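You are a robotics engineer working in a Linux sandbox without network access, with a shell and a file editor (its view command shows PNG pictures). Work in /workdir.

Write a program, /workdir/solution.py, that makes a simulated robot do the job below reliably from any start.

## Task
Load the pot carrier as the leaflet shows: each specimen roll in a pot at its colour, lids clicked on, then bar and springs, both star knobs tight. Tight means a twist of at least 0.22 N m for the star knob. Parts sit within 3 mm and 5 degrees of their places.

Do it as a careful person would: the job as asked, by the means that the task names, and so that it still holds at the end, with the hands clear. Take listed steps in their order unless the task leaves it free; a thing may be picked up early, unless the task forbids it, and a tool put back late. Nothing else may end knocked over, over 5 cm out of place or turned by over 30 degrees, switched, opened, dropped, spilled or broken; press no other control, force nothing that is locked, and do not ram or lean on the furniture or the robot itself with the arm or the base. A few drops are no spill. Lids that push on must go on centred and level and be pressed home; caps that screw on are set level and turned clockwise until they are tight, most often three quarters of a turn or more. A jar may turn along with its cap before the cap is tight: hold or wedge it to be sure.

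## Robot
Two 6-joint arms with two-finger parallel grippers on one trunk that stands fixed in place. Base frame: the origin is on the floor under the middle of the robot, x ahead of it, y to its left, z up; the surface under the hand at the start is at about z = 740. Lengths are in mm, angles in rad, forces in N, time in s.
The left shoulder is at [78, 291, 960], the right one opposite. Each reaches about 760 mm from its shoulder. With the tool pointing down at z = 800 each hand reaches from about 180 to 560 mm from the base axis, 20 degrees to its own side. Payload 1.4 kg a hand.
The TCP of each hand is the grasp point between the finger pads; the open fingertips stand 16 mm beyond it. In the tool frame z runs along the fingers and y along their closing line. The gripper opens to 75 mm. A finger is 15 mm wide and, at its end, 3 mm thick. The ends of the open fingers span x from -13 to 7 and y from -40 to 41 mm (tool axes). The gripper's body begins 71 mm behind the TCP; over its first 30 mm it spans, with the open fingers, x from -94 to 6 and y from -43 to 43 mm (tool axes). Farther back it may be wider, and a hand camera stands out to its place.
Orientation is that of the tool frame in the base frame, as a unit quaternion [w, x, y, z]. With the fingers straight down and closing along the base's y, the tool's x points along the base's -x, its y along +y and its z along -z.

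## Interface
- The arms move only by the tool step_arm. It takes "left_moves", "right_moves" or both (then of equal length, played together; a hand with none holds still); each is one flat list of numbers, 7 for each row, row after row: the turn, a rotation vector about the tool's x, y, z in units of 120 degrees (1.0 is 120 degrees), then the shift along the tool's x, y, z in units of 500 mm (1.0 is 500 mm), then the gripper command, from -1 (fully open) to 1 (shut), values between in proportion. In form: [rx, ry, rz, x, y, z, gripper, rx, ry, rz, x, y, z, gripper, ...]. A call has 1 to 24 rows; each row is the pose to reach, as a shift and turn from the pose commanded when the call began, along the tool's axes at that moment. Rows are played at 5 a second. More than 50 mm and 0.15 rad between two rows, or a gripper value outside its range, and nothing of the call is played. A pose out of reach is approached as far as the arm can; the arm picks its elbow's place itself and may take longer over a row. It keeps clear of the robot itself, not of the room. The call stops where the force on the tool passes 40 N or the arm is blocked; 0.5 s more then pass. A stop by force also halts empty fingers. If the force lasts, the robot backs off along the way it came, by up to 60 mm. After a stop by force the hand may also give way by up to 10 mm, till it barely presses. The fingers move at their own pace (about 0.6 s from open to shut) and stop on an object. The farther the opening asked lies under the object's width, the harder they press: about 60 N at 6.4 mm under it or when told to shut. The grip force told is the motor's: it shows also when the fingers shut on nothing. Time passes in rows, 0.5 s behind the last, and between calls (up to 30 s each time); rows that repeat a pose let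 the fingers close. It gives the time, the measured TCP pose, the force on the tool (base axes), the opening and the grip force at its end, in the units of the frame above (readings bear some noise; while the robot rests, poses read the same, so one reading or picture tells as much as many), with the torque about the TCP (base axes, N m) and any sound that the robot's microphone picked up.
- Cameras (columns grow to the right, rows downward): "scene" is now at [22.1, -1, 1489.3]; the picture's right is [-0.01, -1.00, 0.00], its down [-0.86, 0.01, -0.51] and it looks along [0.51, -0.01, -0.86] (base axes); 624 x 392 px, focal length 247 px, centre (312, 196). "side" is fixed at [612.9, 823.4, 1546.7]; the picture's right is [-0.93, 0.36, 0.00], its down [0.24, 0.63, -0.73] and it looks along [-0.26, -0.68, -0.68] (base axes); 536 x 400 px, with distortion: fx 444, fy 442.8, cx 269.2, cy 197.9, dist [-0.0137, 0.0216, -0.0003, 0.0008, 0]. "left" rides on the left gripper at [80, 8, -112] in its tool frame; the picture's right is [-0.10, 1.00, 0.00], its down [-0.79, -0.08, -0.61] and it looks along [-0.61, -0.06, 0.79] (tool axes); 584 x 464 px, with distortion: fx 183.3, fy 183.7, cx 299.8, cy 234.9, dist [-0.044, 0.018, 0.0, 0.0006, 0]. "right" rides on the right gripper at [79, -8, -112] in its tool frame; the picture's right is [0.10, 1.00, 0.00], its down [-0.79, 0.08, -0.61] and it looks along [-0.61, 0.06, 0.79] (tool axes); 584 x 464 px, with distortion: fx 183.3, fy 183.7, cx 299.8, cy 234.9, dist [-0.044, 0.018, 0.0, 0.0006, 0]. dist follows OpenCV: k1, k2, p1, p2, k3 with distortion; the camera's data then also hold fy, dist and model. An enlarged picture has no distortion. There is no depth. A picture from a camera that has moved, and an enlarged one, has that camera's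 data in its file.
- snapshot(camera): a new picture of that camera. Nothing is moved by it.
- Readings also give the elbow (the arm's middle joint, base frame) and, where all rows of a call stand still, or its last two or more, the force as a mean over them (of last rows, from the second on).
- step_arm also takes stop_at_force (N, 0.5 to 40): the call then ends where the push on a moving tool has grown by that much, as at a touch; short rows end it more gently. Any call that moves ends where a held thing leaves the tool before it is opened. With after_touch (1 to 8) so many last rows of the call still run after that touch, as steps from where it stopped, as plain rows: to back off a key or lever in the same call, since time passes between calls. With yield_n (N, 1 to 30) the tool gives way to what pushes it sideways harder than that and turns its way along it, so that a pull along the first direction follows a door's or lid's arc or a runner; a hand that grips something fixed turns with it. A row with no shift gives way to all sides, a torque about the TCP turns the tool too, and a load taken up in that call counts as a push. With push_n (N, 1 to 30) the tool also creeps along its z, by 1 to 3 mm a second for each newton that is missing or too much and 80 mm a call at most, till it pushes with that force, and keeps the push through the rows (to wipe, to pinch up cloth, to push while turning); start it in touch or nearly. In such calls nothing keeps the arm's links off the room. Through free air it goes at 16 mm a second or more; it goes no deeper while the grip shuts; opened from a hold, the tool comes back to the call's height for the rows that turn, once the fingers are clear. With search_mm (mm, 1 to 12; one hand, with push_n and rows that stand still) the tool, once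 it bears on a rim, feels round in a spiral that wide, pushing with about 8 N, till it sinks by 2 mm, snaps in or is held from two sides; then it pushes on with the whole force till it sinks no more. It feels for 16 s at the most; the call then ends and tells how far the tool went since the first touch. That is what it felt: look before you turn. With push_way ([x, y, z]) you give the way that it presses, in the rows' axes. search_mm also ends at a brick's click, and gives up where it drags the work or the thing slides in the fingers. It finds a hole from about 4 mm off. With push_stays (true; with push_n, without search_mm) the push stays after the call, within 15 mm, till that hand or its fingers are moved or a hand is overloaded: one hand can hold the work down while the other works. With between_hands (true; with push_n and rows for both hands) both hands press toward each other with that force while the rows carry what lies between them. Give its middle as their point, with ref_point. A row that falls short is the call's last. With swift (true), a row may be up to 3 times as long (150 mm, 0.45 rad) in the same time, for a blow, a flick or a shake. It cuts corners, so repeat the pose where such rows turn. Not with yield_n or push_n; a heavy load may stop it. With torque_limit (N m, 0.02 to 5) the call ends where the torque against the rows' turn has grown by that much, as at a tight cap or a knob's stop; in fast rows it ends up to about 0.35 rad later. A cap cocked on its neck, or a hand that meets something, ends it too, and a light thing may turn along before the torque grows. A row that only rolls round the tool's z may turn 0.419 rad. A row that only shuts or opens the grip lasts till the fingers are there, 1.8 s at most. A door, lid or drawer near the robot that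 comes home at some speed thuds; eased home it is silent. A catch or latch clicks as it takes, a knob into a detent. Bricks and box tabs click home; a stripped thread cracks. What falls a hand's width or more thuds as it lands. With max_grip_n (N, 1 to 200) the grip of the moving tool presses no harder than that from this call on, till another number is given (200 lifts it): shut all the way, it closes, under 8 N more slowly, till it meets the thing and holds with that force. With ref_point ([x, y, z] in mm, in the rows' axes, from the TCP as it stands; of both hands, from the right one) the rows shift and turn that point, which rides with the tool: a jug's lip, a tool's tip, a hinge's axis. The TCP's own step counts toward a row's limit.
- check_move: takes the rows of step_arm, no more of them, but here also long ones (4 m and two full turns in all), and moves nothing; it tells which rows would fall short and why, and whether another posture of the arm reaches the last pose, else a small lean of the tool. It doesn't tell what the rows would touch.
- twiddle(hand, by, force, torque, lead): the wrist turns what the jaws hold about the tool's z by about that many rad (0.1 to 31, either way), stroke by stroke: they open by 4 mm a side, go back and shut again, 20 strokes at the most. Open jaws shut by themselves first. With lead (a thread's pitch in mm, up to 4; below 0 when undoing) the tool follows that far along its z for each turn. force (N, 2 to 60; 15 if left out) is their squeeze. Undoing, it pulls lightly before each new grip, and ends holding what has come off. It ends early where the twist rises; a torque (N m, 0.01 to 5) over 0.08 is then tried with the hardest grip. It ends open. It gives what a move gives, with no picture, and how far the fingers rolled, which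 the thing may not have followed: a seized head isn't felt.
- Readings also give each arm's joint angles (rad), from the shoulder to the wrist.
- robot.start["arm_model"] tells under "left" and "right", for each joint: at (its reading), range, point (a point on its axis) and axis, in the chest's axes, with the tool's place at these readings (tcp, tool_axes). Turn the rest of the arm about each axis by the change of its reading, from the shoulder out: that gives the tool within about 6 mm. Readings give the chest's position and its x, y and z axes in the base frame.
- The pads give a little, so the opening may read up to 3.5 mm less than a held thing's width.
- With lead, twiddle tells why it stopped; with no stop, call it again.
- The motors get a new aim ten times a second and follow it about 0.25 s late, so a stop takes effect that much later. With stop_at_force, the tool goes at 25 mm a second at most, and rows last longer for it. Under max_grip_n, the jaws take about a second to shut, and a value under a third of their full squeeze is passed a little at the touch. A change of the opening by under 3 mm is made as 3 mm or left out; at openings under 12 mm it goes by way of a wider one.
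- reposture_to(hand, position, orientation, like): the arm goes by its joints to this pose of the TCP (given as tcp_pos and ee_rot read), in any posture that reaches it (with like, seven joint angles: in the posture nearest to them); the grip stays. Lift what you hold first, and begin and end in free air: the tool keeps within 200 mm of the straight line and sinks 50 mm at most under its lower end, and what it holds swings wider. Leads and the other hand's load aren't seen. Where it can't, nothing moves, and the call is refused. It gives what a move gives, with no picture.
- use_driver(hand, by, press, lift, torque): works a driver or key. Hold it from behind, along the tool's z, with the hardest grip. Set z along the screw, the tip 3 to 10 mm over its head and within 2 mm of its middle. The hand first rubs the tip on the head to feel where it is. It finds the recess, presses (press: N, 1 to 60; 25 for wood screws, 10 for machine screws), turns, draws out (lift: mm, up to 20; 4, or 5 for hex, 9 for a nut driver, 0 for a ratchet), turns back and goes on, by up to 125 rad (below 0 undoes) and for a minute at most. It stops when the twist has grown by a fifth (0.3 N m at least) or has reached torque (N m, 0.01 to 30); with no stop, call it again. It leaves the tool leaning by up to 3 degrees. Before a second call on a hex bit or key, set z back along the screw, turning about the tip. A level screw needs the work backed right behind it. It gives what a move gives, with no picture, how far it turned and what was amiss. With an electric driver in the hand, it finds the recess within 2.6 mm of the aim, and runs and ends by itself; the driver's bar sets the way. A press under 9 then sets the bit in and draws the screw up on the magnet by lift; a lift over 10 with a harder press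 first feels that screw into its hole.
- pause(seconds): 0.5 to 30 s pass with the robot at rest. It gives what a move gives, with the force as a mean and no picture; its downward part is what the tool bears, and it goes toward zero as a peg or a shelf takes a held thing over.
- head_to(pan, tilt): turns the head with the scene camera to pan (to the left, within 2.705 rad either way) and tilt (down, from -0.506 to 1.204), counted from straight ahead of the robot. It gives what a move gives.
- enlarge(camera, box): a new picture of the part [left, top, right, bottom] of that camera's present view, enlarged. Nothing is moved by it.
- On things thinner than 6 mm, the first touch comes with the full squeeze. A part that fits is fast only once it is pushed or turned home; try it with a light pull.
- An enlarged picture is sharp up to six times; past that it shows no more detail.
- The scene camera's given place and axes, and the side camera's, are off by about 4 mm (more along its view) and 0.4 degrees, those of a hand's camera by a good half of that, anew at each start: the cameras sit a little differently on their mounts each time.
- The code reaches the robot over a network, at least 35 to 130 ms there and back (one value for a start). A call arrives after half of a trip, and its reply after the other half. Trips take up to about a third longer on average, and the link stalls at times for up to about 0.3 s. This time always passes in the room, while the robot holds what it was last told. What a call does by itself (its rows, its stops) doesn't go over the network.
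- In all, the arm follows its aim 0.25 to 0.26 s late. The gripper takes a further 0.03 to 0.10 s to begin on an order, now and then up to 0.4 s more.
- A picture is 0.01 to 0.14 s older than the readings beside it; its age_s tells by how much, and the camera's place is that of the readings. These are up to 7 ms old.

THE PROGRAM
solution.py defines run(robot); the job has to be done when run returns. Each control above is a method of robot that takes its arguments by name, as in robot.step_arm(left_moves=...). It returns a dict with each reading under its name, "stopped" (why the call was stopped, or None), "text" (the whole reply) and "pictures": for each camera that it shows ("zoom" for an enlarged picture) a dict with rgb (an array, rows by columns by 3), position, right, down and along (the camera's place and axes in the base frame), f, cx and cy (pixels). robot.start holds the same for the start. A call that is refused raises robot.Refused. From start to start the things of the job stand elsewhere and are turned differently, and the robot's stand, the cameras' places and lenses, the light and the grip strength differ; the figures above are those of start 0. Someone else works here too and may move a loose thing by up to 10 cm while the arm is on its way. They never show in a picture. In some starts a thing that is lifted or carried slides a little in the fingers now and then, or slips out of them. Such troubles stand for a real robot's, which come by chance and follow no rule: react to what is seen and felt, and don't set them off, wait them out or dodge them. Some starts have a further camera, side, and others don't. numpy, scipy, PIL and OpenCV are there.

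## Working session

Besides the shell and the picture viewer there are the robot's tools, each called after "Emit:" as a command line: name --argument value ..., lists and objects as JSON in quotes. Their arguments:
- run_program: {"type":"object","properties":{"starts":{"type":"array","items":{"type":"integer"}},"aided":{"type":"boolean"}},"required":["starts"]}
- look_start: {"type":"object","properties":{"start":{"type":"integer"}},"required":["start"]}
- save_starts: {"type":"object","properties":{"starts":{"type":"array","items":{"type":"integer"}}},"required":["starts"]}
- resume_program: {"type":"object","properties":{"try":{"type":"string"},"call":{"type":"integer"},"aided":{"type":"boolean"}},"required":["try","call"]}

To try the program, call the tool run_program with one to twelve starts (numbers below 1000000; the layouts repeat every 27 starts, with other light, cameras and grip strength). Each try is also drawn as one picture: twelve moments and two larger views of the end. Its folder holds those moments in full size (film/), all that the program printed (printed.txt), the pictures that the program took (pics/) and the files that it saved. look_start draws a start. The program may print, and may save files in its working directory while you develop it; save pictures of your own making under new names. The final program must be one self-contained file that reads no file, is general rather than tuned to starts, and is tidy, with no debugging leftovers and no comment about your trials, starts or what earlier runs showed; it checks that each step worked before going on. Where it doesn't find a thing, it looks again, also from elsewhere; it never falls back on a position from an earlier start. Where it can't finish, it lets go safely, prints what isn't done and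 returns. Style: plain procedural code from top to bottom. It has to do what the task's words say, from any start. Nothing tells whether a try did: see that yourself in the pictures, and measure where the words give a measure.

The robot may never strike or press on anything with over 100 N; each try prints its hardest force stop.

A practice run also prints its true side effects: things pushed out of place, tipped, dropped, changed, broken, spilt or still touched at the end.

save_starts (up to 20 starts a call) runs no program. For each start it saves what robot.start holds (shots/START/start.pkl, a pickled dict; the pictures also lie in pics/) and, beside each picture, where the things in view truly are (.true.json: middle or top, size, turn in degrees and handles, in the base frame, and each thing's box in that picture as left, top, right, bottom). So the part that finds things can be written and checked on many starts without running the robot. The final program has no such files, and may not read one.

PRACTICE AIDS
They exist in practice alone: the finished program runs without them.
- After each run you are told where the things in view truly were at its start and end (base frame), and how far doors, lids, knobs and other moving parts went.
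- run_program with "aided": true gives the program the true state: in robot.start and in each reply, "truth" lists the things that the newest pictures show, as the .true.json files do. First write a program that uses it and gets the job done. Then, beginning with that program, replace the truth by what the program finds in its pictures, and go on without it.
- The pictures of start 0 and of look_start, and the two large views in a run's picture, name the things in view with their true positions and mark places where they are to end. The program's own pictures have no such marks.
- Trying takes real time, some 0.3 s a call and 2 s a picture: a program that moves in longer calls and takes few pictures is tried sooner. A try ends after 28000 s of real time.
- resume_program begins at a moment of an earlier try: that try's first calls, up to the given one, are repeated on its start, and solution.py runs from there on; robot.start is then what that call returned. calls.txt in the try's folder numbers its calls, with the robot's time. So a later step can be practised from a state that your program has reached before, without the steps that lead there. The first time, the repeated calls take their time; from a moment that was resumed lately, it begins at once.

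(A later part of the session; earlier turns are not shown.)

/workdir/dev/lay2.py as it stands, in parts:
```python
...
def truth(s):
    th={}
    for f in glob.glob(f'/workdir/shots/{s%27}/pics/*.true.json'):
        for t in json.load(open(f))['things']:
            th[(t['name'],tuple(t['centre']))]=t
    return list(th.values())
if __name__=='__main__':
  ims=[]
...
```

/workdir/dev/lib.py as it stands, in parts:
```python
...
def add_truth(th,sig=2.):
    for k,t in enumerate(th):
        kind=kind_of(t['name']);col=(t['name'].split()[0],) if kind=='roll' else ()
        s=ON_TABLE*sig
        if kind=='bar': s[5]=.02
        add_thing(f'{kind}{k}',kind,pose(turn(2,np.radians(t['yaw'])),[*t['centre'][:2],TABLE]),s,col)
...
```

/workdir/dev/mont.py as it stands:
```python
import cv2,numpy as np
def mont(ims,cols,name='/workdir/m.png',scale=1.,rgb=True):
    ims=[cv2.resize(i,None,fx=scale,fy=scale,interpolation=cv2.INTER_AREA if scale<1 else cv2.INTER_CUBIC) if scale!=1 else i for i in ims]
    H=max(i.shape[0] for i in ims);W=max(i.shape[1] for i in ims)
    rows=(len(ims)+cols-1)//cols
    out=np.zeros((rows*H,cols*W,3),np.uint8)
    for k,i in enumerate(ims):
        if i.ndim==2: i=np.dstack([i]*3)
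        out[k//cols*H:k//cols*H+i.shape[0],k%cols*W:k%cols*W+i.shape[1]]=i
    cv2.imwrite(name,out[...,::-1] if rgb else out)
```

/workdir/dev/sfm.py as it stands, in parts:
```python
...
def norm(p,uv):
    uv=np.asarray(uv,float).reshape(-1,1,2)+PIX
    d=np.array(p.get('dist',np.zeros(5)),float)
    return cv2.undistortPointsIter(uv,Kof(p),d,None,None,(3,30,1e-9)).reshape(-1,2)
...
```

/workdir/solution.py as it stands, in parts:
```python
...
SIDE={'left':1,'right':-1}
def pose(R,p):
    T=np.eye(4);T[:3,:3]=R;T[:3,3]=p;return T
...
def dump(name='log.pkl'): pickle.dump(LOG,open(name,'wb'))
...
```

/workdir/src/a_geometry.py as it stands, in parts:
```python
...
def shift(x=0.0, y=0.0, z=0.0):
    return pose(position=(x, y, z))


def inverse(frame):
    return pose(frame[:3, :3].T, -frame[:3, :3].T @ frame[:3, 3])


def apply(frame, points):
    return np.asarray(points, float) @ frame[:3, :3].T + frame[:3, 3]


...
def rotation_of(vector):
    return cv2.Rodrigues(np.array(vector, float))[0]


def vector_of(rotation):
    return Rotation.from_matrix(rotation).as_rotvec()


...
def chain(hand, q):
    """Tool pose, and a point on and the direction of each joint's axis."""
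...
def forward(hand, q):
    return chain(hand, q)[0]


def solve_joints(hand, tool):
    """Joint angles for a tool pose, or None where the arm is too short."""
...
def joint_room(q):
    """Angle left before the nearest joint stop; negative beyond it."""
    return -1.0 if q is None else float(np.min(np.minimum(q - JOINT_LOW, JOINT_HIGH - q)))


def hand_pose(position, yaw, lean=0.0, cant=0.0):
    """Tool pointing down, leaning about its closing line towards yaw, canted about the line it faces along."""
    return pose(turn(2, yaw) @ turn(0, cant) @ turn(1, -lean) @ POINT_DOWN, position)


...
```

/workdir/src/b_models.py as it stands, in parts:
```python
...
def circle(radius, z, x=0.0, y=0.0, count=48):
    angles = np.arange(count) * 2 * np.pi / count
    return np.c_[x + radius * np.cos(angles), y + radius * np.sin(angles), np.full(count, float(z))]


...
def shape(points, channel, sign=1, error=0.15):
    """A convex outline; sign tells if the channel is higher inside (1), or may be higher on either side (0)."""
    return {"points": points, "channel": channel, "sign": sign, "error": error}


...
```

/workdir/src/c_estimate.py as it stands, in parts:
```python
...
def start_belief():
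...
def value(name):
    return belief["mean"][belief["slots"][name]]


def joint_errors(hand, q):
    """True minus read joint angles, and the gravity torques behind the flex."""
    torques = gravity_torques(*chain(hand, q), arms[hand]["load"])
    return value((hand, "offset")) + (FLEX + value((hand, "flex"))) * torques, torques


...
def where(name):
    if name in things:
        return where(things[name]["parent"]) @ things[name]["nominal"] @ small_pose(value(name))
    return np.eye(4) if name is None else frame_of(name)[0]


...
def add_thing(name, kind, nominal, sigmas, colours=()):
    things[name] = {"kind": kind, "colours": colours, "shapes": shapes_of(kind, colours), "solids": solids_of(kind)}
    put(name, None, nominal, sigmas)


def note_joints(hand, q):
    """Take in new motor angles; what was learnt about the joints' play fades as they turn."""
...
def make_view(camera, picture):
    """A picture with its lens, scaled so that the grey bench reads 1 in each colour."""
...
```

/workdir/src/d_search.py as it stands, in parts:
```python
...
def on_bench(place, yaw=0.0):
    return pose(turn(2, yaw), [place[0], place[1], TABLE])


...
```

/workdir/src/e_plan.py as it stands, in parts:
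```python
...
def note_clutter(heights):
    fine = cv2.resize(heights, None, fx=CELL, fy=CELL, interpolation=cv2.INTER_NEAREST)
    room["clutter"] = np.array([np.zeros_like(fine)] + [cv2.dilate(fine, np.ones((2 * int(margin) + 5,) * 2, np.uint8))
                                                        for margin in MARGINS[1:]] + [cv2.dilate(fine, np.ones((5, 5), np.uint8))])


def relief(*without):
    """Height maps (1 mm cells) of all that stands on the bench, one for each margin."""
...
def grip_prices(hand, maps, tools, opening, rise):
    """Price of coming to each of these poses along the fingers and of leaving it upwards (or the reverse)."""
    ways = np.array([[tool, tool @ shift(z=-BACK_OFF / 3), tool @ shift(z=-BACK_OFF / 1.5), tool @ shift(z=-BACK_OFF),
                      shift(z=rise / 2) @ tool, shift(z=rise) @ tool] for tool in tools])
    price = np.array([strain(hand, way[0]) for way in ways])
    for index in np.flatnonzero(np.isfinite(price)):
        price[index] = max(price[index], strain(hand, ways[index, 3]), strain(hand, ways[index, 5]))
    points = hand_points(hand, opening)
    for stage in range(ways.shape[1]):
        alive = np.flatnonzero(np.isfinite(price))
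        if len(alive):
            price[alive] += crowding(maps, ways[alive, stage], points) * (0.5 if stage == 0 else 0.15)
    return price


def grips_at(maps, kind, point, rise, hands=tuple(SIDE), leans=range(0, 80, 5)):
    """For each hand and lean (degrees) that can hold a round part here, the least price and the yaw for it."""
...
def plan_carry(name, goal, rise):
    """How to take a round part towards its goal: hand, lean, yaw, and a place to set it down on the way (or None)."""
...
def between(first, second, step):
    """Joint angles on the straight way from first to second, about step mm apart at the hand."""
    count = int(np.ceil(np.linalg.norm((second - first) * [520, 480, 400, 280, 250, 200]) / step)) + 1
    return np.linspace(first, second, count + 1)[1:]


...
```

```bash
cd /workdir && cat > src/f_motion.py <<'EOF'
# ----------------------------------------------------------------------------
# Moving and looking
# ----------------------------------------------------------------------------

LAG = np.radians([0.18, 0.3, 0.25, 0.2, 0.15, 0.12])  # friction holds each joint this far behind its aim
STIFFNESS = np.array([80, 80, 80, 40, 40, 40.0])  # N m per rad
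WIDEST = 75.0

link = {}  # the robot, and the last reply with readings


def read_joints(reply, hand):
    angles, side = reply[hand + "_joint angles"], SIDE[hand]
    q = np.array([-side * angles[0], angles[1], angles[3] - np.pi / 2, angles[4] - np.pi / 2,
                  side * (angles[5] - np.pi / 2), side * angles[6]])
    finer = solve_joints(hand, pose(forward(hand, q)[:3, :3], reply[hand + "_tcp_pos"]))
    return q if finer is None else finer


def take_in(reply):
    link["reply"] = reply
    for hand in SIDE:
        q = read_joints(reply, hand)
        if np.abs(q - arms[hand]["q"]).max() > 0.0008:
            note_joints(hand, q)
        arms[hand]["opening"] = reply[hand + "_gripper_width"]
    return reply


def connect(robot):
    link.update(robot=robot, reply=robot.start)
    start_belief()
    for hand in SIDE:
        q, opening = read_joints(robot.start, hand), robot.start[hand + "_gripper_width"]
        arms[hand] = {"q": q, "goal": q, "aim": forward(hand, q), "sag": np.zeros(6), "way": np.zeros(6),
                      "opening": opening, "asked": opening, "load": 0.0}
        HAND_CAMERA[hand] = inverse(forward(hand, q)) @ make_view(hand, robot.start["pictures"][hand])["pose"]


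def motor_angles(hand, q):
    """The angles that the motors have to read for the joints to stand truly at q."""
    return q - joint_errors(hand, q)[0] - value((hand, "play"))


def joints_now(hand):
    return arms[hand]["q"] + joint_errors(hand, arms[hand]["q"])[0] + value((hand, "play"))


def poses_between(first, second, step, angle=0.12):
    """Poses on the straight way from first to second, at most step mm and this angle apart."""
    twist, way = vector_of(first[:3, :3].T @ second[:3, :3]), second[:3, 3] - first[:3, 3]
    count = max(1, int(np.ceil(max(np.linalg.norm(way) / step, np.linalg.norm(twist) / angle))))
    return [pose(first[:3, :3] @ rotation_of(share * twist), first[:3, 3] + share * way) for share in np.arange(1, count + 1) / count]


def send(hand, aims, **options):
    """Play commanded tool poses; returns the last reply, whose text is that of all calls."""
    arm, text = arms[hand], ""
    aims = [step for first, second in zip([arm["aim"], *aims], aims) for step in poses_between(first, second, 45, 0.14)]
    for first in range(0, len(aims), 24):
        steps = [inverse(arm["aim"]) @ aim for aim in aims[first:first + 24]]
        rows = [[*vector_of(step[:3, :3]) / np.radians(120), *step[:3, 3] / 500, 1 - 2 * arm["asked"] / WIDEST] for step in steps]
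        reply = take_in(getattr(link["robot"], "step_arm")(**{hand + "_moves": np.ravel(rows).tolist()}, **options))
        arm["aim"], text = arm["aim"] @ steps[-1], text + reply["text"]
        if DEBUG: trace(hand, len(rows), options, reply)
        if reply["stopped"]:
            arm.update(aim=forward(hand, arm["q"]), goal=arm["q"], sag=np.zeros(6), way=np.zeros(6))
            break
    return {**reply, "text": text}


def drive(hand, path, free=True, **options):
    """Take the motors through these angles, allowing for friction and sag; in free air the sag is learnt anew."""
    arm, aims, last = arms[hand], [], arms[hand]["q"] if free else arms[hand]["goal"]
    for goal in path:
        arm["way"] = np.clip(arm["way"] + 4 * (goal - last) / LAG, -1, 1)
        aims.append(forward(hand, goal + arm["sag"] + LAG * arm["way"]))
        last = goal
    arm["goal"] = last
    reply = send(hand, [*aims, aims[-1]], **options)
    if free:
        arm["sag"] = arm["sag"] + 0.7 * np.clip(arm["goal"] - arm["q"], -0.03, 0.03)
    return reply


def glide(hand, corners, step=28):
    """Go through the air by straight stretches in joint angles, easing in and out of each."""
    path, corners = [], [joints_now(hand), *corners]
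    for first, second in zip(corners, corners[1:]):
        if np.abs(second - first).max() > 0.01:
            shares = np.linspace(0, 1, len(between(first, second, step)) + 3)[1:]
            path += [motor_angles(hand, first + (second - first) * (share - 0.1 * np.sin(2 * np.pi * share))) for share in [*shares, 1]]
    if path and drive(hand, path)["stopped"]:
        raise RuntimeError(f"the {hand} arm was stopped on its way")


def slide(hand, tool, step=6, free=True, **options):
    """Move the tool in a straight line to a pose, or as far as it can reach."""
    start = where(hand) if free else forward(hand, arms[hand]["goal"] + joints_now(hand) - arms[hand]["q"])
    path = [solve_joints(hand, stage) for stage in poses_between(start, tool, step, 0.06)]
    path = [motor_angles(hand, q) for q in itertools.takewhile(lambda q: joint_room(q) > -0.1, path)]
    return drive(hand, path or [arms[hand]["q"]], free, **options)


def miss(hand, tool):
    """How far (mm) the pads are from where they would be at this pose; a turn counts a little."""
    error = inverse(tool @ shift(z=PAD)) @ where(hand) @ shift(z=PAD)
    return np.linalg.norm([*error[:3, 3], *(40 * vector_of(error[:3, :3]))])


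def settle(hand, tool, tolerance=0.7):
    """Move to a pose nearby, and correct until the readings agree with it."""
    for attempt in range(7):
        if miss(hand, tool) < tolerance * (1 + 0.12 * attempt):
            break
        slide(hand, tool)
    if DEBUG: log('   settle', attempt, round(miss(hand, tool), 2))


def set_grip(hand, opening, **options):
    arms[hand]["asked"] = opening
    return send(hand, [arms[hand]["aim"]] * (6 if options else 3), **options)


def picture(camera, box=None):
    """A new picture, or an enlarged part of one."""
    if box is None:
        view = make_view(camera, link["robot"].snapshot(camera=camera)["pictures"][camera])
    else:
        view = make_view(camera, link["robot"].enlarge(camera=camera, box=[float(edge) for edge in box])["pictures"]["zoom"])
    if camera in SIDE:
        q = solve_joints(camera, view["pose"] @ inverse(HAND_CAMERA[camera]))
        if q is not None and np.abs(q - arms[camera]["q"]).max() < 0.02:
            note_joints(camera, q)
    if DEBUG: record(view)
    return view
EOF
sed -i 's/getattr(link\["robot"\], "step_arm")/link["robot"].step_arm/' src/f_motion.py
cat > dev/debug.py <<'EOF'
import pickle, time, copy, traceback
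np.set_printoptions(precision=2, suppress=True, linewidth=200)
DEBUG = True
LOGF = open('log.txt', 'w', buffering=1)
COUNT = {'call': 0, 'pic': 0}
def log(*a): print(*a, file=LOGF)
def trace(hand, n, options, reply):
    COUNT['call'] += 1
    extra = [l for l in reply['text'].split('\n') if not l.startswith(('time_s', 'left_', 'right_', 'chest', 'head', 'left joints', 'right joints'))]
    if extra or options or reply['stopped']:
        log('   call', COUNT['call'] + COUNT['pic'], 't', reply['time_s'], hand, n, options, 'F', reply[hand + '_wrist_force'], 'M', reply[hand + '_moment'], 'w', reply[hand + '_gripper_width'], reply[hand + '_gripper_force'], reply['stopped'], extra)
def record(view):
    COUNT['pic'] += 1
    view['number'] = COUNT['pic']
    state = dict(belief=belief, arms=arms, things={n: {k: v for k, v in t.items()} for n, t in things.items()}, cams=HAND_CAMERA,
                 view={k: v for k, v in view.items() if k not in ('rgb', 'channels')}, jpg=cv2.imencode('.png', np.clip(view['rgb'] * 128, 0, 255).astype(np.uint8))[1])
    state['belief'] = {**belief, 'cov': belief['cov'].astype(np.float32)}
    if KEEP: pickle.dump(state, open('v%03d.pkl' % COUNT['pic'], 'wb'))
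def show(view, text=''):
    im = np.clip(view['rgb'] * 150, 0, 255).astype(np.uint8)
    for l in view.get('lines', []):
        for p, g in zip(l['pixels'], l['good']): cv2.circle(im, tuple(int(x) for x in p * 8), 7, (0, 255, 0) if g else (255, 0, 255), -1, cv2.LINE_AA, 3)
    cv2.putText(im, f"{view['number']} {text}", (4, 16), 0, .55, (255, 255, 0), 2)
    cv2.imwrite('f%03d.jpg' % view['number'], im[..., ::-1], [cv2.IMWRITE_JPEG_QUALITY, 88])
KEEP = True
EOF
cat > build.py <<'EOF'
#!/usr/bin/env python3
"""build.py final | debug [extra.py ...]"""
import glob, sys, re
parts = [open(f).read().strip('\n') for f in sorted(glob.glob('/workdir/src/[a-z]_*.py'))]
if sys.argv[1] == 'final':
    text = '\n\n\n'.join(parts) + '\n'
    text = ''.join(l for l in text.splitlines(True) if not l.strip().startswith('if DEBUG:'))
    assert 'DEBUG' not in text
else:
    text = '\n\n\n'.join(parts + [open('/workdir/dev/debug.py').read()] + [open(f).read() for f in sys.argv[2:]]) + '\n'
compile(text, 'solution.py', 'exec')
open('/workdir/solution.py', 'w').write(text)
print(len(text.splitlines()), 'lines')
EOF
chmod +x build.py
cat > dev/exp5.py <<'EOF'
def run(robot):
    import os
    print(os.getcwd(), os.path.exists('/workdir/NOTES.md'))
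    connect(robot)
    h = 'left'; out = []
    def rec(tag):
        r = link['reply']; out.append(dict(tag=tag, aim=solve_joints(h, arms[h]['aim']), q=arms[h]['q'], f=r[h + '_wrist_force'], m=r[h + '_moment'], goal=arms[h]['goal']))
    set_grip(h, 0)
    for P, yaw, lean, cant in (([330, 250], .6, .45, .3),):
        T = hand_pose([*P, 800], yaw, lean, cant)
        glide(h, [solve_joints(h, shift(z=150) @ T), solve_joints(h, T)]); settle(h, T); rec('hover')
        A = arms[h]['aim']
        for k in range(1, 40):
            r = send(h, [shift(z=-30 - 3 * k) @ A] * 3); rec('press')
            if np.linalg.norm(r[h + '_wrist_force']) > 22 or r['stopped']: break
        B = arms[h]['aim']
        for d in ([3, 0, 0], [-3, 0, 0], [0, 3, 0], [0, -3, 0], [0, 0, 0]):
            send(h, [shift(*d) @ B] * 3); rec('side')
        send(h, poses_between(B, A, 10)); rec('up')
        r = send(h, poses_between(A, shift(z=-70) @ A, 4), stop_at_force=6); rec('stop')
        for k in range(3): send(h, [arms[h]['aim']] * 3); rec('hold')
        send(h, [shift(z=40) @ arms[h]['aim']] * 3); rec('up40')
    pickle.dump(out, open('log.pkl', 'wb'))
EOF
./build.py debug dev/exp5.py; python3 -c "
import sys;sys.path.insert(0,'dev')
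from lay2 import truth
for s in (1,2,6):
  print(s,[(t['name'].split()[-1],t['centre'][:2]) for t in truth(s) if t['centre'][1]>100 and t['centre'][0]<480])"
```

```text
1175 lines
1 [('pot', [430.0, 377.0]), ('roll', [448.0, 250.0]), ('roll', [364.0, 435.0]), ('roll', [392.0, 180.0]), ('roll', [369.0, 307.0])]
2 [('roll', [329.0, 345.0]), ('pot', [439.0, 380.0]), ('roll', [266.0, 537.0]), ('roll', [379.0, 269.0])]
6 [('pot', [456.0, 312.0]), ('roll', [289.0, 212.0]), ('pot', [418.0, 231.0]), ('roll', [368.0, 427.0]), ('roll', [422.0, 110.0]), ('roll', [362.0, 327.0])]
```

```bash
cd /workdir && python3 -c "
import sys,json;sys.path.insert(0,'dev')
from lay2 import truth
import numpy as np
C=json.load(open('dev/carriers.json'))
res=[]
for s in range(27):
  if s in(7,23):continue
  cx,cy,_=C[str(s)]
  P=[t['centre'][:2] for t in truth(s) if 'bar' not in t['name']]
  b=[t for t in truth(s) if 'bar' in t['name']]
  if not b: continue
  b=b[0];a=np.radians(b['yaw']);P+=[np.array(b['centre'][:2])+k*np.array([np.cos(a),np.sin(a)]) for k in range(-180,181,30)]+[(cx-55,cy+k) for k in range(-180,181,30)]
  P=np.array(P,float)
  for x in range(int(cx-225),int(cx),10):
    for y in range(int(cy-100),int(cy+350),10):
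      if 380<np.hypot(x-60,y-300)<520: res.append((np.hypot(*(P-[x,y]).T).min().round(),s,x,y))
res.sort(reverse=True);print(res[:8])"
```

```text
[(np.float64(147.0), 4, 274, -50), (np.float64(146.0), 4, 274, -40), (np.float64(145.0), 4, 274, -20), (np.float64(145.0), 4, 274, -30), (np.float64(140.0), 4, 274, -60), (np.float64(137.0), 4, 284, -50), (np.float64(137.0), 4, 284, -60), (np.float64(136.0), 4, 284, -40)]
```

```bash
cd /workdir && sed -i 's/((\[330, 250\], .6, .45, .3),)/(([290, -20], -.5, .45, -.25),)/' dev/exp5.py && python3 - <<'EOF'
import re
s=open('/workdir/dev/exp5.py').read()
s=s.replace("    set_grip(h, 0)\n","    set_grip(h, 0)\n    glide('right', [solve_joints('right', shift(z=1010-where('right')[2,3]) @ where('right')), np.array([-2.1, 0, .1, -.1, 0, 0])])\n")
open('/workdir/dev/exp5.py','w').write(s)
EOF
./build.py debug dev/exp5.py
```

```text
1176 lines
```

Emit:
run_program --starts '[4]'

```text
start 4: the program ran to its end; ended at 59 s after 35 calls; force stops 0; side effects: none; picture: runs/011_start4/film.png
truly, at the start (base frame, mm): small test pot middle [354.0, 417.0, 780.0], turned 174.0 degrees; red specimen roll middle [382.0, 279.0, 772.0], turned 73.0 degrees; small test pot middle [483.0, 239.0, 780.0], turned -99.0 degrees; yellow specimen roll middle [311.0, 334.0, 772.0], turned 80.0 degrees; small test pot middle [484.0, 359.0, 780.0], turned -172.0 degrees; green specimen roll middle [349.0, 180.0, 772.0], turned -149.0 degrees; small test pot middle [648.0, 252.0, 780.0], turned -7.0 degrees; blue specimen roll middle [271.0, 207.0, 772.0], turned 151.0 degrees; clamp bar middle [419.0, -26.0, 747.0], turned -87.0 degrees; clamp spring middle [326.0, -190.0, 750.0], turned 140.0 degrees; clamp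 spring middle [348.0, -485.0, 750.0], turned 89.0 degrees; test pot lid middle [388.0, -283.0, 748.0], turned 76.0 degrees; test pot lid middle [532.0, -350.0, 748.0], turned 106.0 degrees; test pot lid middle [689.0, -381.0, 748.0], turned -88.0 degrees; test pot lid middle [585.0, -462.0, 748.0], turned 163.0 degrees; star knob middle [310.0, -243.0, 752.0], turned -117.0 degrees
truly, at the end (base frame, mm): small test pot middle [354.0, 417.0, 780.0], turned 174.0 degrees; red specimen roll middle [382.0, 279.0, 772.0], turned 73.0 degrees; small test pot middle [483.0, 239.0, 780.0], turned -99.0 degrees; yellow specimen roll middle [311.0, 334.0, 772.0], turned 80.0 degrees; small test pot middle [484.0, 359.0, 780.0], turned -172.0 degrees; green specimen roll middle [349.0, 180.0, 772.0], turned -149.0 degrees; small test pot middle [648.0, 252.0, 780.0], turned -7.0 degrees; blue specimen roll middle [271.0, 207.0, 772.0], turned 151.0 degrees; clamp bar middle [419.0, -26.0, 747.0], turned -87.0 degrees; clamp spring middle [326.0, -190.0, 750.0], turned 140.0 degrees; clamp spring middle [348.0, -485.0, 750.0], turned 89.0 degrees; test pot lid middle [388.0, -283.0, 748.0], turned 76.0 degrees; test pot lid middle [532.0, -350.0, 748.0], turned 106.0 degrees; test pot lid middle [689.0, -381.0, 748.0], turned -88.0 degrees; test pot lid middle [585.0, -462.0, 748.0], turned 163.0 degrees; star knob middle [310.0, -243.0, 752.0], turned -117.0 degrees
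/workdir/runs/011_start4 True
```

```bash
cd /workdir && cat runs/011_start4/log.txt; cd dev; python3 -c "
from lib import *
A=pickle.load(open('../runs/011_start4/log.pkl','rb'))
X=[];Y=[]
for a in A:
    T,P,Ax=chain('left',a['q']);f=np.array(a['f']);m=np.array(a['m'])
    tau=np.einsum('ij,ij->i',Ax,np.cross((T[:3,3]-P)/1000,f)+m)
    d=a['aim']-a['q']
    print(a['tag'],T[:3,3],f,m,'tau',tau,'d',np.degrees(d))
"
```

```text
   settle 5 0.8
   call 31 t 54.5 left 18 {'stop_at_force': 6} F [-0.5, -0.7, 1.6] M [0.01, 0.02, 0.0] w 0.0 42.2 stopped in row 14 (left hand): the force on the tool changed by as much as was asked; the commanded pose now lies on the row's line, as far along as the tool got ["stopped in row 14 (left hand): the force on the tool changed by as much as was asked; the commanded pose now lies on the row's line, as far along as the tool got"]
hover [291.3 -22.6 803.7] [ 2.  -1.5 -1. ] [-0.01  0.   -0.01] tau [ 0.29 -0.01 -0.71 -0.48  0.14 -0.  ] d [-0.1   0.03 -0.07  0.21  0.07  0.08]
press [290.8 -22.  769.9] [ 0.5  0.3 -0.2] [-0.02 -0.01  0.01] tau [ 0.24  0.04 -0.01 -0.02  0.1  -0.01] d [-0.11 -0.04 -0.17  0.27  0.1   0.14]
press [291.  -21.7 766.9] [0.5 0.  0.3] [-0.03 -0.01  0.  ] tau [ 0.16 -0.2  -0.24 -0.13  0.05 -0.  ] d [-0.16 -0.04 -0.14  0.18  0.1   0.13]
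press [290.9 -22.9 764.9] [-0.4 -0.1  0.1] [ 0.01 -0.01  0.02] tau [-0.13 -0.    0.05  0.03 -0.04  0.02] d [ 0.02  0.05 -0.01  0.08 -0.07 -0.08]
press [290.2 -21.8 761.4] [-0.5  0.5  0.4] [-0.01 -0.01 -0.01] tau [-0.06 -0.02  0.19  0.11 -0.03 -0.01] d [-0.01  0.11 -0.25  0.14 -0.06 -0.06]
press [290.7 -22.4 759.8] [-0.9  1.1  3.1] [ 0.   -0.01  0.05] tau [ 0.01 -0.89 -0.14  0.05 -0.06  0.05] d [-0.06  0.31 -0.25  0.17  0.08 -0.01]
press [290.6 -22.5 759.6] [-1.5  2.   4.6] [ 0.05  0.   -0.04] tau [-0.06 -1.19  0.    0.22 -0.11 -0.04] d [ 0.01  0.84 -0.19 -0.42 -0.07 -0.08]
press [290.5 -22.6 759.5] [-2.1  1.8  6.6] [0.07 0.04 0.04] tau [-0.22 -1.85 -0.34  0.14 -0.24  0.08] d [ 0.04  1.36 -0.07 -1.12 -0.08 -0.1 ]
press [290.7 -22.4 759.3] [-2.3  3.5  8.5] [0.1  0.01 0.  ] tau [ 0.07 -2.27 -0.17  0.31 -0.13 -0.01] d [-0.06  1.88 -0.02 -1.69  0.08 -0.01]
press [290.5 -22.5 759. ] [-2.7  4.9 13.1] [0.07 0.03 0.01] tau [ 0.27 -3.74 -0.71  0.22 -0.19  0.02] d [-0.03  2.4   0.   -2.23  0.06 -0.04]
press [290.4 -22.5 758.8] [-4.8  5.9 14.6] [0.13 0.03 0.03] tau [-0.16 -3.83 -0.12  0.61 -0.38  0.05] d [-0.07  2.95 -0.04 -2.67  0.2  -0.01]
press [290.5 -22.5 758.5] [-2.7  7.  16.7] [ 0.15  0.05 -0.01] tau [ 0.73 -4.69 -0.79  0.35 -0.06 -0.05] d [-0.08  3.46 -0.01 -3.22  0.2   0.  ]
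press [290.6 -22.6 758.1] [-4.2  8.3 19.1] [0.18 0.04 0.05] tau [ 0.61 -5.18 -0.51  0.61 -0.15  0.  ] d [-0.13  3.92  0.1  -3.85  0.31 -0.  ]
press [290.5 -22.6 757.9] [-5.7  9.  22. ] [0.18 0.07 0.02] tau [ 0.26 -5.94 -0.53  0.73 -0.4   0.03] d [-0.12  4.47  0.09 -4.39  0.31 -0.01]
side [290.7 -22.5 757.9] [-7.   9.8 23.1] [0.14 0.04 0.05] tau [ 0.05 -6.11 -0.22  0.93 -0.56  0.08] d [-0.12  4.6  -0.28 -4.25  1.   -0.2 ]
side [290.1 -22.8 758. ] [-5.1  9.3 22.8] [ 0.21  0.08 -0.03] tau [ 0.46 -6.24 -0.76  0.62 -0.36 -0.02] d [-0.69  4.31  0.22 -4.03  1.11  0.38]
side [290.8 -22.2 758. ] [-5.6  8.2 20.1] [0.17 0.03 0.01] tau [ 0.1  -5.4  -0.4   0.68 -0.44  0.03] d [-0.22  4.21  0.44 -4.23  1.02 -0.11]
side [290.4 -22.9 757.9] [-5.6 11.6 23.2] [0.15 0.07 0.  ] tau [ 0.86 -6.03 -0.01  1.07 -0.24 -0.05] d [-0.7   4.59 -0.16 -4.55  1.23  0.36]
side [290.6 -22.7 758. ] [-5.1  9.2 22.9] [0.2  0.07 0.01] tau [ 0.49 -6.31 -0.82  0.65 -0.36  0.02] d [-0.46  4.3   0.52 -4.99  1.17  0.16]
up [288.7 -20.7 800.9] [ 1.  -1.8 -0.3] [-0.02  0.   -0.04] tau [-0.13 -0.23 -0.75 -0.45 -0.06  0.01] d [-0.15 -0.13 -0.53  0.37  0.5   0.19]
stop [289.3 -22.6 760. ] [-0.5 -0.7  1.6] [0.01 0.02 0.  ] tau [-0.32 -0.62 -0.46 -0.16 -0.18  0.06] d [-0.  0. -0.  0. -0.  0.]
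hold [289.2 -22.5 759.9] [-0.4  0.3  0.3] [ 0.   -0.03  0.01] tau [-0.05 -0.03  0.12  0.07 -0.01 -0.  ] d [ 0.07  0.03 -0.1   0.12 -0.15  0.04]
hold [289.2 -22.5 759.9] [-0.6 -0.3 -0.9] [-0.02 -0.03  0.01] tau [-0.25  0.33  0.24  0.08 -0.07  0.02] d [ 0.07  0.03 -0.1   0.12 -0.15  0.04]
hold [289.2 -22.5 759.9] [0.7 0.1 0.6] [-0.02 -0.01  0.01] tau [ 0.26 -0.32 -0.32 -0.16  0.09 -0.  ] d [ 0.07  0.03 -0.1   0.12 -0.15  0.04]
up40 [289.2 -21.4 798.1] [-0.2 -0.2 -0.7] [ 0.   -0.01  0.01] tau [-0.1   0.25  0.17  0.05 -0.02  0.01] d [-0.02 -0.24 -0.05  0.   -0.16  0.13]
```

```bash
cd /workdir
cat > dev/plantest.py <<'EOF'
from lib import *
from lay2 import truth
import json
C=json.load(open('/workdir/dev/carriers.json'))
def setup(s):
    start_belief()
    for h in SIDE: arms[h]={'load':0.,'q':np.array([2.1*SIDE[h],0,.1,-.1,0,0]),'opening':75.}
    x,y,a=C[str(s)];F=on_bench([x,y],a)
    add_thing('carrier','carrier',F,np.zeros(6),COLOURS);add_truth(truth(s))
    L=apply(inverse(F),np.dstack([BENCH,np.zeros(BENCH.shape[:2])]))
    note_clutter((((np.abs(L[...,0])<190)&(L[...,1]>150)&(L[...,1]<260))*250).astype(np.uint8))
    return F
if __name__=='__main__':
  for s in eval(sys.argv[1]):
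    F=setup(s);t=time.time();out=[]
    for kind,z,rise in(('pot',12,25),('roll',61,15),('lid',82,18),('spring',112,40),('knob',132,20)):
        if kind=='spring':
            for b in [n for n in things if n.startswith('bar')]: put(b,None,F@shift(z=98),np.zeros(6))
        xs=RING_X[::-1] if kind in('pot','roll','lid') else POST_X
        left=[n for n in things if things[n]['kind']==kind]
        for x in xs:
            if not left: break
            if kind=='roll':
                n=[n for n in left if things[n]['colours'][0]==COLOURS[RING_X.index(x)]]
                if not n: continue
                n=n[0];z=95
            else: n=min(left,key=lambda n:min(grips_at(relief(n),kind,where(n)[:3,3]+GRIP[kind][0]*UP,12).values(),default=(np.inf,))[0])
            left.remove(n);goal=apply(F,[x,0,z])
            p,h,lean,yaw,stop=plan_carry(n,goal,rise)
            out.append(f"{kind[0]}:{p:.1f}{h and h[0].upper()}{lean}{'*' if stop is not None else ''}")
            put(n,None,pose(position=goal if kind!='roll' else apply(F,[x,0,14])),np.zeros(6))
    print(s,round(time.time()-t),' '.join(out),flush=True)
EOF
cd dev; (python3 plantest.py "range(0,14)" > /tmp/a.txt 2>&1 &  python3 plantest.py "range(14,27)" > /tmp/b.txt 2>&1; wait); cat /tmp/a.txt /tmp/b.txt
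```

```text
Traceback (most recent call last):
  File "/workdir/dev/plantest.py", line 29, in <module>
    p,h,lean,yaw,stop=plan_carry(n,goal,rise)
                      ~~~~~~~~~~^^^^^^^^^^^^^
  File "/workdir/src/e_plan.py", line 148, in plan_carry
    taking, leaving = grips_at(maps, kind, start + grip, 12), grips_at(maps, kind, goal + grip, rise)
                      ~~~~~~~~^^^^^^^^^^^^^^^^^^^^^^^^^^^^^^
  File "/workdir/src/e_plan.py", line 123, in grips_at
    price = grip_prices(hand, maps, tools, GRIP[kind][1], rise) + 0.25 * offsets**2 + 0.8 * np.radians(lean) ** 2
            ~~~~~~~~~~~^^^^^^^^^^^^^^^^^^^^^^^^^^^^^^^^^^^^^^^^
  File "/workdir/src/e_plan.py", line 111, in grip_prices
    price[alive] += crowding(maps, ways[alive, stage], points) * (0.5 if stage == 0 else 0.15)
numpy._core._exceptions._UFuncOutputCastingError: Cannot cast ufunc 'add' output from dtype('float64') to dtype('int64') with casting rule 'same_kind'
Traceback (most recent call last):
  File "/workdir/dev/plantest.py", line 27, in <module>
    else: n=min(left,key=lambda n:min(grips_at(relief(n),kind,where(n)[:3,3]+GRIP[kind][0]*UP,12).values(),default=(np.inf,))[0])
            ~~~^^^^^^^^^^^^^^^^^^^^^^^^^^^^^^^^^^^^^^^^^^^^^^^^^^^^^^^^^^^^^^^^^^^^^^^^^^^^^^^^^^^^^^^^^^^^^^^^^^^^^^^^^^^^^^^^^^
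  File "/workdir/dev/plantest.py", line 27, in <lambda>
    else: n=min(left,key=lambda n:min(grips_at(relief(n),kind,where(n)[:3,3]+GRIP[kind][0]*UP,12).values(),default=(np.inf,))[0])
                                      ~~~~~~~~^^^^^^^^^^^^^^^^^^^^^^^^^^^^^^^^^^^^^^^^^^^^^^^^^^^
  File "/workdir/src/e_plan.py", line 123, in grips_at
    price = grip_prices(hand, maps, tools, GRIP[kind][1], rise) + 0.25 * offsets**2 + 0.8 * np.radians(lean) ** 2
            ~~~~~~~~~~~^^^^^^^^^^^^^^^^^^^^^^^^^^^^^^^^^^^^^^^^
  File "/workdir/src/e_plan.py", line 111, in grip_prices
    price[alive] += crowding(maps, ways[alive, stage], points) * (0.5 if stage == 0 else 0.15)
numpy._core._exceptions._UFuncOutputCastingError: Cannot cast ufunc 'add' output from dtype('float64') to dtype('int64') with casting rule 'same_kind'
```

```bash
cd /workdir && sed -i 's/price = np.array(\[strain(hand, way\[0\]) for way in ways\])/price = np.array([strain(hand, way[0]) for way in ways], float)/' src/e_plan.py; cd dev; export OMP_NUM_THREADS=1 OPENBLAS_NUM_THREADS=1; (python3 plantest.py "range(0,14)" > /tmp/a.txt 2>&1 &  python3 plantest.py "range(14,27)" > /tmp/b.txt 2>&1; wait); cat /tmp/a.txt /tmp/b.txt
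```

```text
0 12 p:1.0L45 p:0.6L35 p:0.5L30 p:2.0L35 r:1.3L50 r:0.4R30 r:0.4L30 r:0.3L25 l:0.6R20 l:1.2R40 l:1.3R35 l:17.9R45 s:1.9L25 s:0.9R20 k:1.0L45
1 13 p:0.8L40 p:0.5L30 p:0.5L30 p:1.5L35 r:0.8L40 r:0.6L35 r:0.3L25 r:0.2L20 l:0.9R30 l:1.0R35 l:1.3R40 l:2.3R50 s:1.0L25 s:1.0R25 k:0.9L40
2 13 p:0.4L25 p:0.1L10 p:0.3L25 p:1.9L40 r:0.3L25 r:0.1L15 r:0.0L10 r:0.0L10 l:0.3R10 l:0.4R15 l:0.6R25 l:15.9R35 s:2.3L35 s:0.9R10 k:0.0L10
3 11 p:1.9R60 p:1.2L50 p:0.8L40 p:2.5L55 r:1.1R40 r:0.3R25 r:0.4R30 r:0.6L35 l:0.6R15 l:1.0R35 l:1.4R30 l:infNoneNone s:2.6R40 s:0.8R15 k:1.0R45
4 13 p:1.0L45 p:0.6L35 p:0.3L25 p:1.6L30 r:0.3R25 r:0.3R25 r:0.5L25 r:0.2L20 l:0.4R10 l:0.4R15 l:0.5R20 l:1.1R40 s:2.5R40 s:0.7R10 k:0.6L35
5 13 p:1.0R40 p:1.2L50 p:0.8L40 p:2.7L65 r:1.2R50 r:1.5R55 r:1.0L45 r:0.8L40 l:1.1R35 l:1.0R35 l:infNoneNone l:infNoneNone s:4.3R0* s:1.6R25 k:2.6R0*
6 11 p:0.6L35 p:0.3L25 p:0.2L20 p:2.8L40 r:0.8L40 r:0.3R25 r:0.2L20 r:0.1L15 l:0.4R10 l:0.5R20 l:0.6R25 l:1.3R40 s:3.0R50 s:0.7R10 k:1.3R50
7 11 p:0.3L15 p:0.2L0 p:0.4L0 p:0.8L30 r:0.0L10 r:0.1L10 r:0.0L5 r:0.0L5 l:0.5L10 l:1.6L50 l:1.6L25 l:infNoneNone s:1.1L25 s:1.6L15 k:0.0L5
8 12 p:1.5L55 p:0.8L40 p:0.4L30 p:2.4L55 r:0.4R30 r:0.1R15 r:0.6L35 r:0.3L25 l:0.3R5 l:0.4R10 l:2.0R10 l:2.0R50 s:2.4R35 s:0.7R10 k:0.7R35
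9 11 p:1.0L45 p:0.6L35 p:0.3L25 p:2.3L30 r:1.0R45 r:0.2R15 r:0.5L30 r:0.2L20 l:0.4R10 l:0.4R15 l:0.6R25 l:0.9R35 s:2.7R40 s:0.7R10 k:2.8R50
10 10 p:2.0L60 p:1.3R45 p:0.8L40 p:2.6L60 r:1.1R45 r:0.3R25 r:0.9L40 r:0.6L35 l:0.6R15 l:0.6R20 l:1.4R45 l:11.8R50 s:2.5R40 s:0.8R15 k:1.0R40
11 11 p:1.9L60 p:1.3L50 p:1.3R45 p:3.2L65 r:0.4R25 r:0.3R25 r:0.9L40 r:0.6L35 l:0.7R20 l:0.7R20 l:0.9R25 l:1.7R45 s:2.6R40 s:0.8R15 k:1.0L45
12 10 p:0.5L30 p:0.5L25 p:1.0L45 p:13.3L55 r:0.6L35 r:0.3L25 r:0.1L15 r:0.2L15 l:0.4R15 l:0.6R25 l:1.0R35 l:15.0R50 s:0.7L10 s:0.8R15 k:0.4L30
13 10 p:1.4L50 p:0.8L40 p:0.8L40 p:2.8L60 r:1.2R50 r:0.6R35 r:0.6L35 r:0.4L30 l:0.6R15 l:0.8R25 l:1.2R40 l:1.1R40 s:3.3R50 s:0.9R20 k:1.2R50
14 13 p:0.6L35 p:0.3L25 p:0.2L15 p:0.7L25 r:0.8R40 r:0.0R10 r:0.3L20 r:0.1L15 l:0.3R0 l:0.3R5 l:0.8R30 l:1.8R45 s:2.5L40 s:3.9R30 k:0.6R35
15 13 p:0.4L20 p:0.2L10 p:0.2L15 p:0.8L25 r:0.3L25 r:0.1L15 r:0.0L10 r:0.1L10 l:0.3R5 l:0.4R15 l:1.3R40 l:1.2R35 s:3.0R50 s:0.8R10 k:0.4L30
16 12 p:0.5R20 p:0.6L35 p:0.3L25 p:0.6L15 r:1.3L50 r:0.3R25 r:0.4L30 r:0.2L20 l:0.4R10 l:0.4R15 l:0.5R20 l:1.4R45 s:2.6R40 s:1.0R10 k:0.8R40
17 11 p:1.0R40 p:1.2L50 p:0.8L40 p:3.1L60 r:0.3R25 r:0.4R30 r:0.9L40 r:0.6L35 l:0.6R15 l:0.6R20 l:0.6R25 l:1.0R35 s:2.1L30 s:0.9R15 k:1.0R45
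18 11 p:4.4L65 p:1.3R45 p:1.2L45 p:infNoneNone r:1.8R60 r:0.6R35 r:1.0R45 r:1.0R45 l:0.9R30 l:1.1R35 l:1.2R40 l:infNoneNone s:2.9R50 s:1.2R25 k:1.2R50
19 11 p:1.1R40 p:0.8L40 p:0.6L35 p:2.1L25 r:1.1R45 r:0.3R25 r:0.6L35 r:0.4L30 l:1.3R40 l:1.6R35 l:15.1R20* l:infNoneNone s:2.9L50 s:0.9R20 k:1.3R50
20 10 p:0.8L40 p:0.5L30 p:0.5L30 p:2.0L40 r:0.8L40 r:0.6L35 r:0.3L25 r:0.2L20 l:0.9R30 l:1.0R35 l:1.5R40 l:5.3R50 s:2.5L40 s:1.0R25 k:2.8L50
21 13 p:0.5L30 p:0.2L20 p:0.8L30 p:2.4L45 r:0.7L35 r:0.3L25 r:0.1L15 r:0.1L15 l:0.4R15 l:0.6R25 l:1.1R35 l:1.6R45 s:2.7R0* s:0.8R15 k:0.8L40
22 12 p:0.6L35 p:0.3L25 p:0.7L25 p:2.8L55 r:0.8R40 r:0.2R20 r:0.3L20 r:0.1L15 l:0.3R0 l:0.3R5 l:0.7R15 l:15.6R20 s:2.4R35 s:0.7R5 k:0.8L40
23 10 p:0.2L15 p:0.1L5 p:0.2L15 p:1.5L35 r:0.2L15 r:0.5L10 r:0.1L5 r:0.1L5 l:0.8L15 l:2.4L50 l:3.6L50 l:infNoneNone s:0.9L20 s:2.5L40 k:0.4L30
24 11 p:1.0L45 p:0.6L35 p:0.3L25 p:0.3L15 r:0.6R35 r:0.2R20 r:0.4L30 r:0.2L20 l:0.4R10 l:0.4R15 l:0.7R25 l:1.8R45 s:2.1L30 s:0.7R10 k:0.8R40
25 12 p:0.5L30 p:0.2L20 p:0.5L30 p:2.9L65 r:0.8L35 r:1.2L20 r:0.1L15 r:0.1L15 l:0.4R15 l:0.6R25 l:0.9R35 l:2.0R50 s:2.7R0* s:1.1R15 k:0.1L15
26 10 p:1.0L45 p:0.6L35 p:0.3L25 p:3.0L65 r:0.1R15 r:0.3R25 r:0.4L30 r:0.2L20 l:0.4R10 l:0.4R15 l:0.5R20 l:0.8R30 s:2.7R40 s:0.7R10 k:0.8R40
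```

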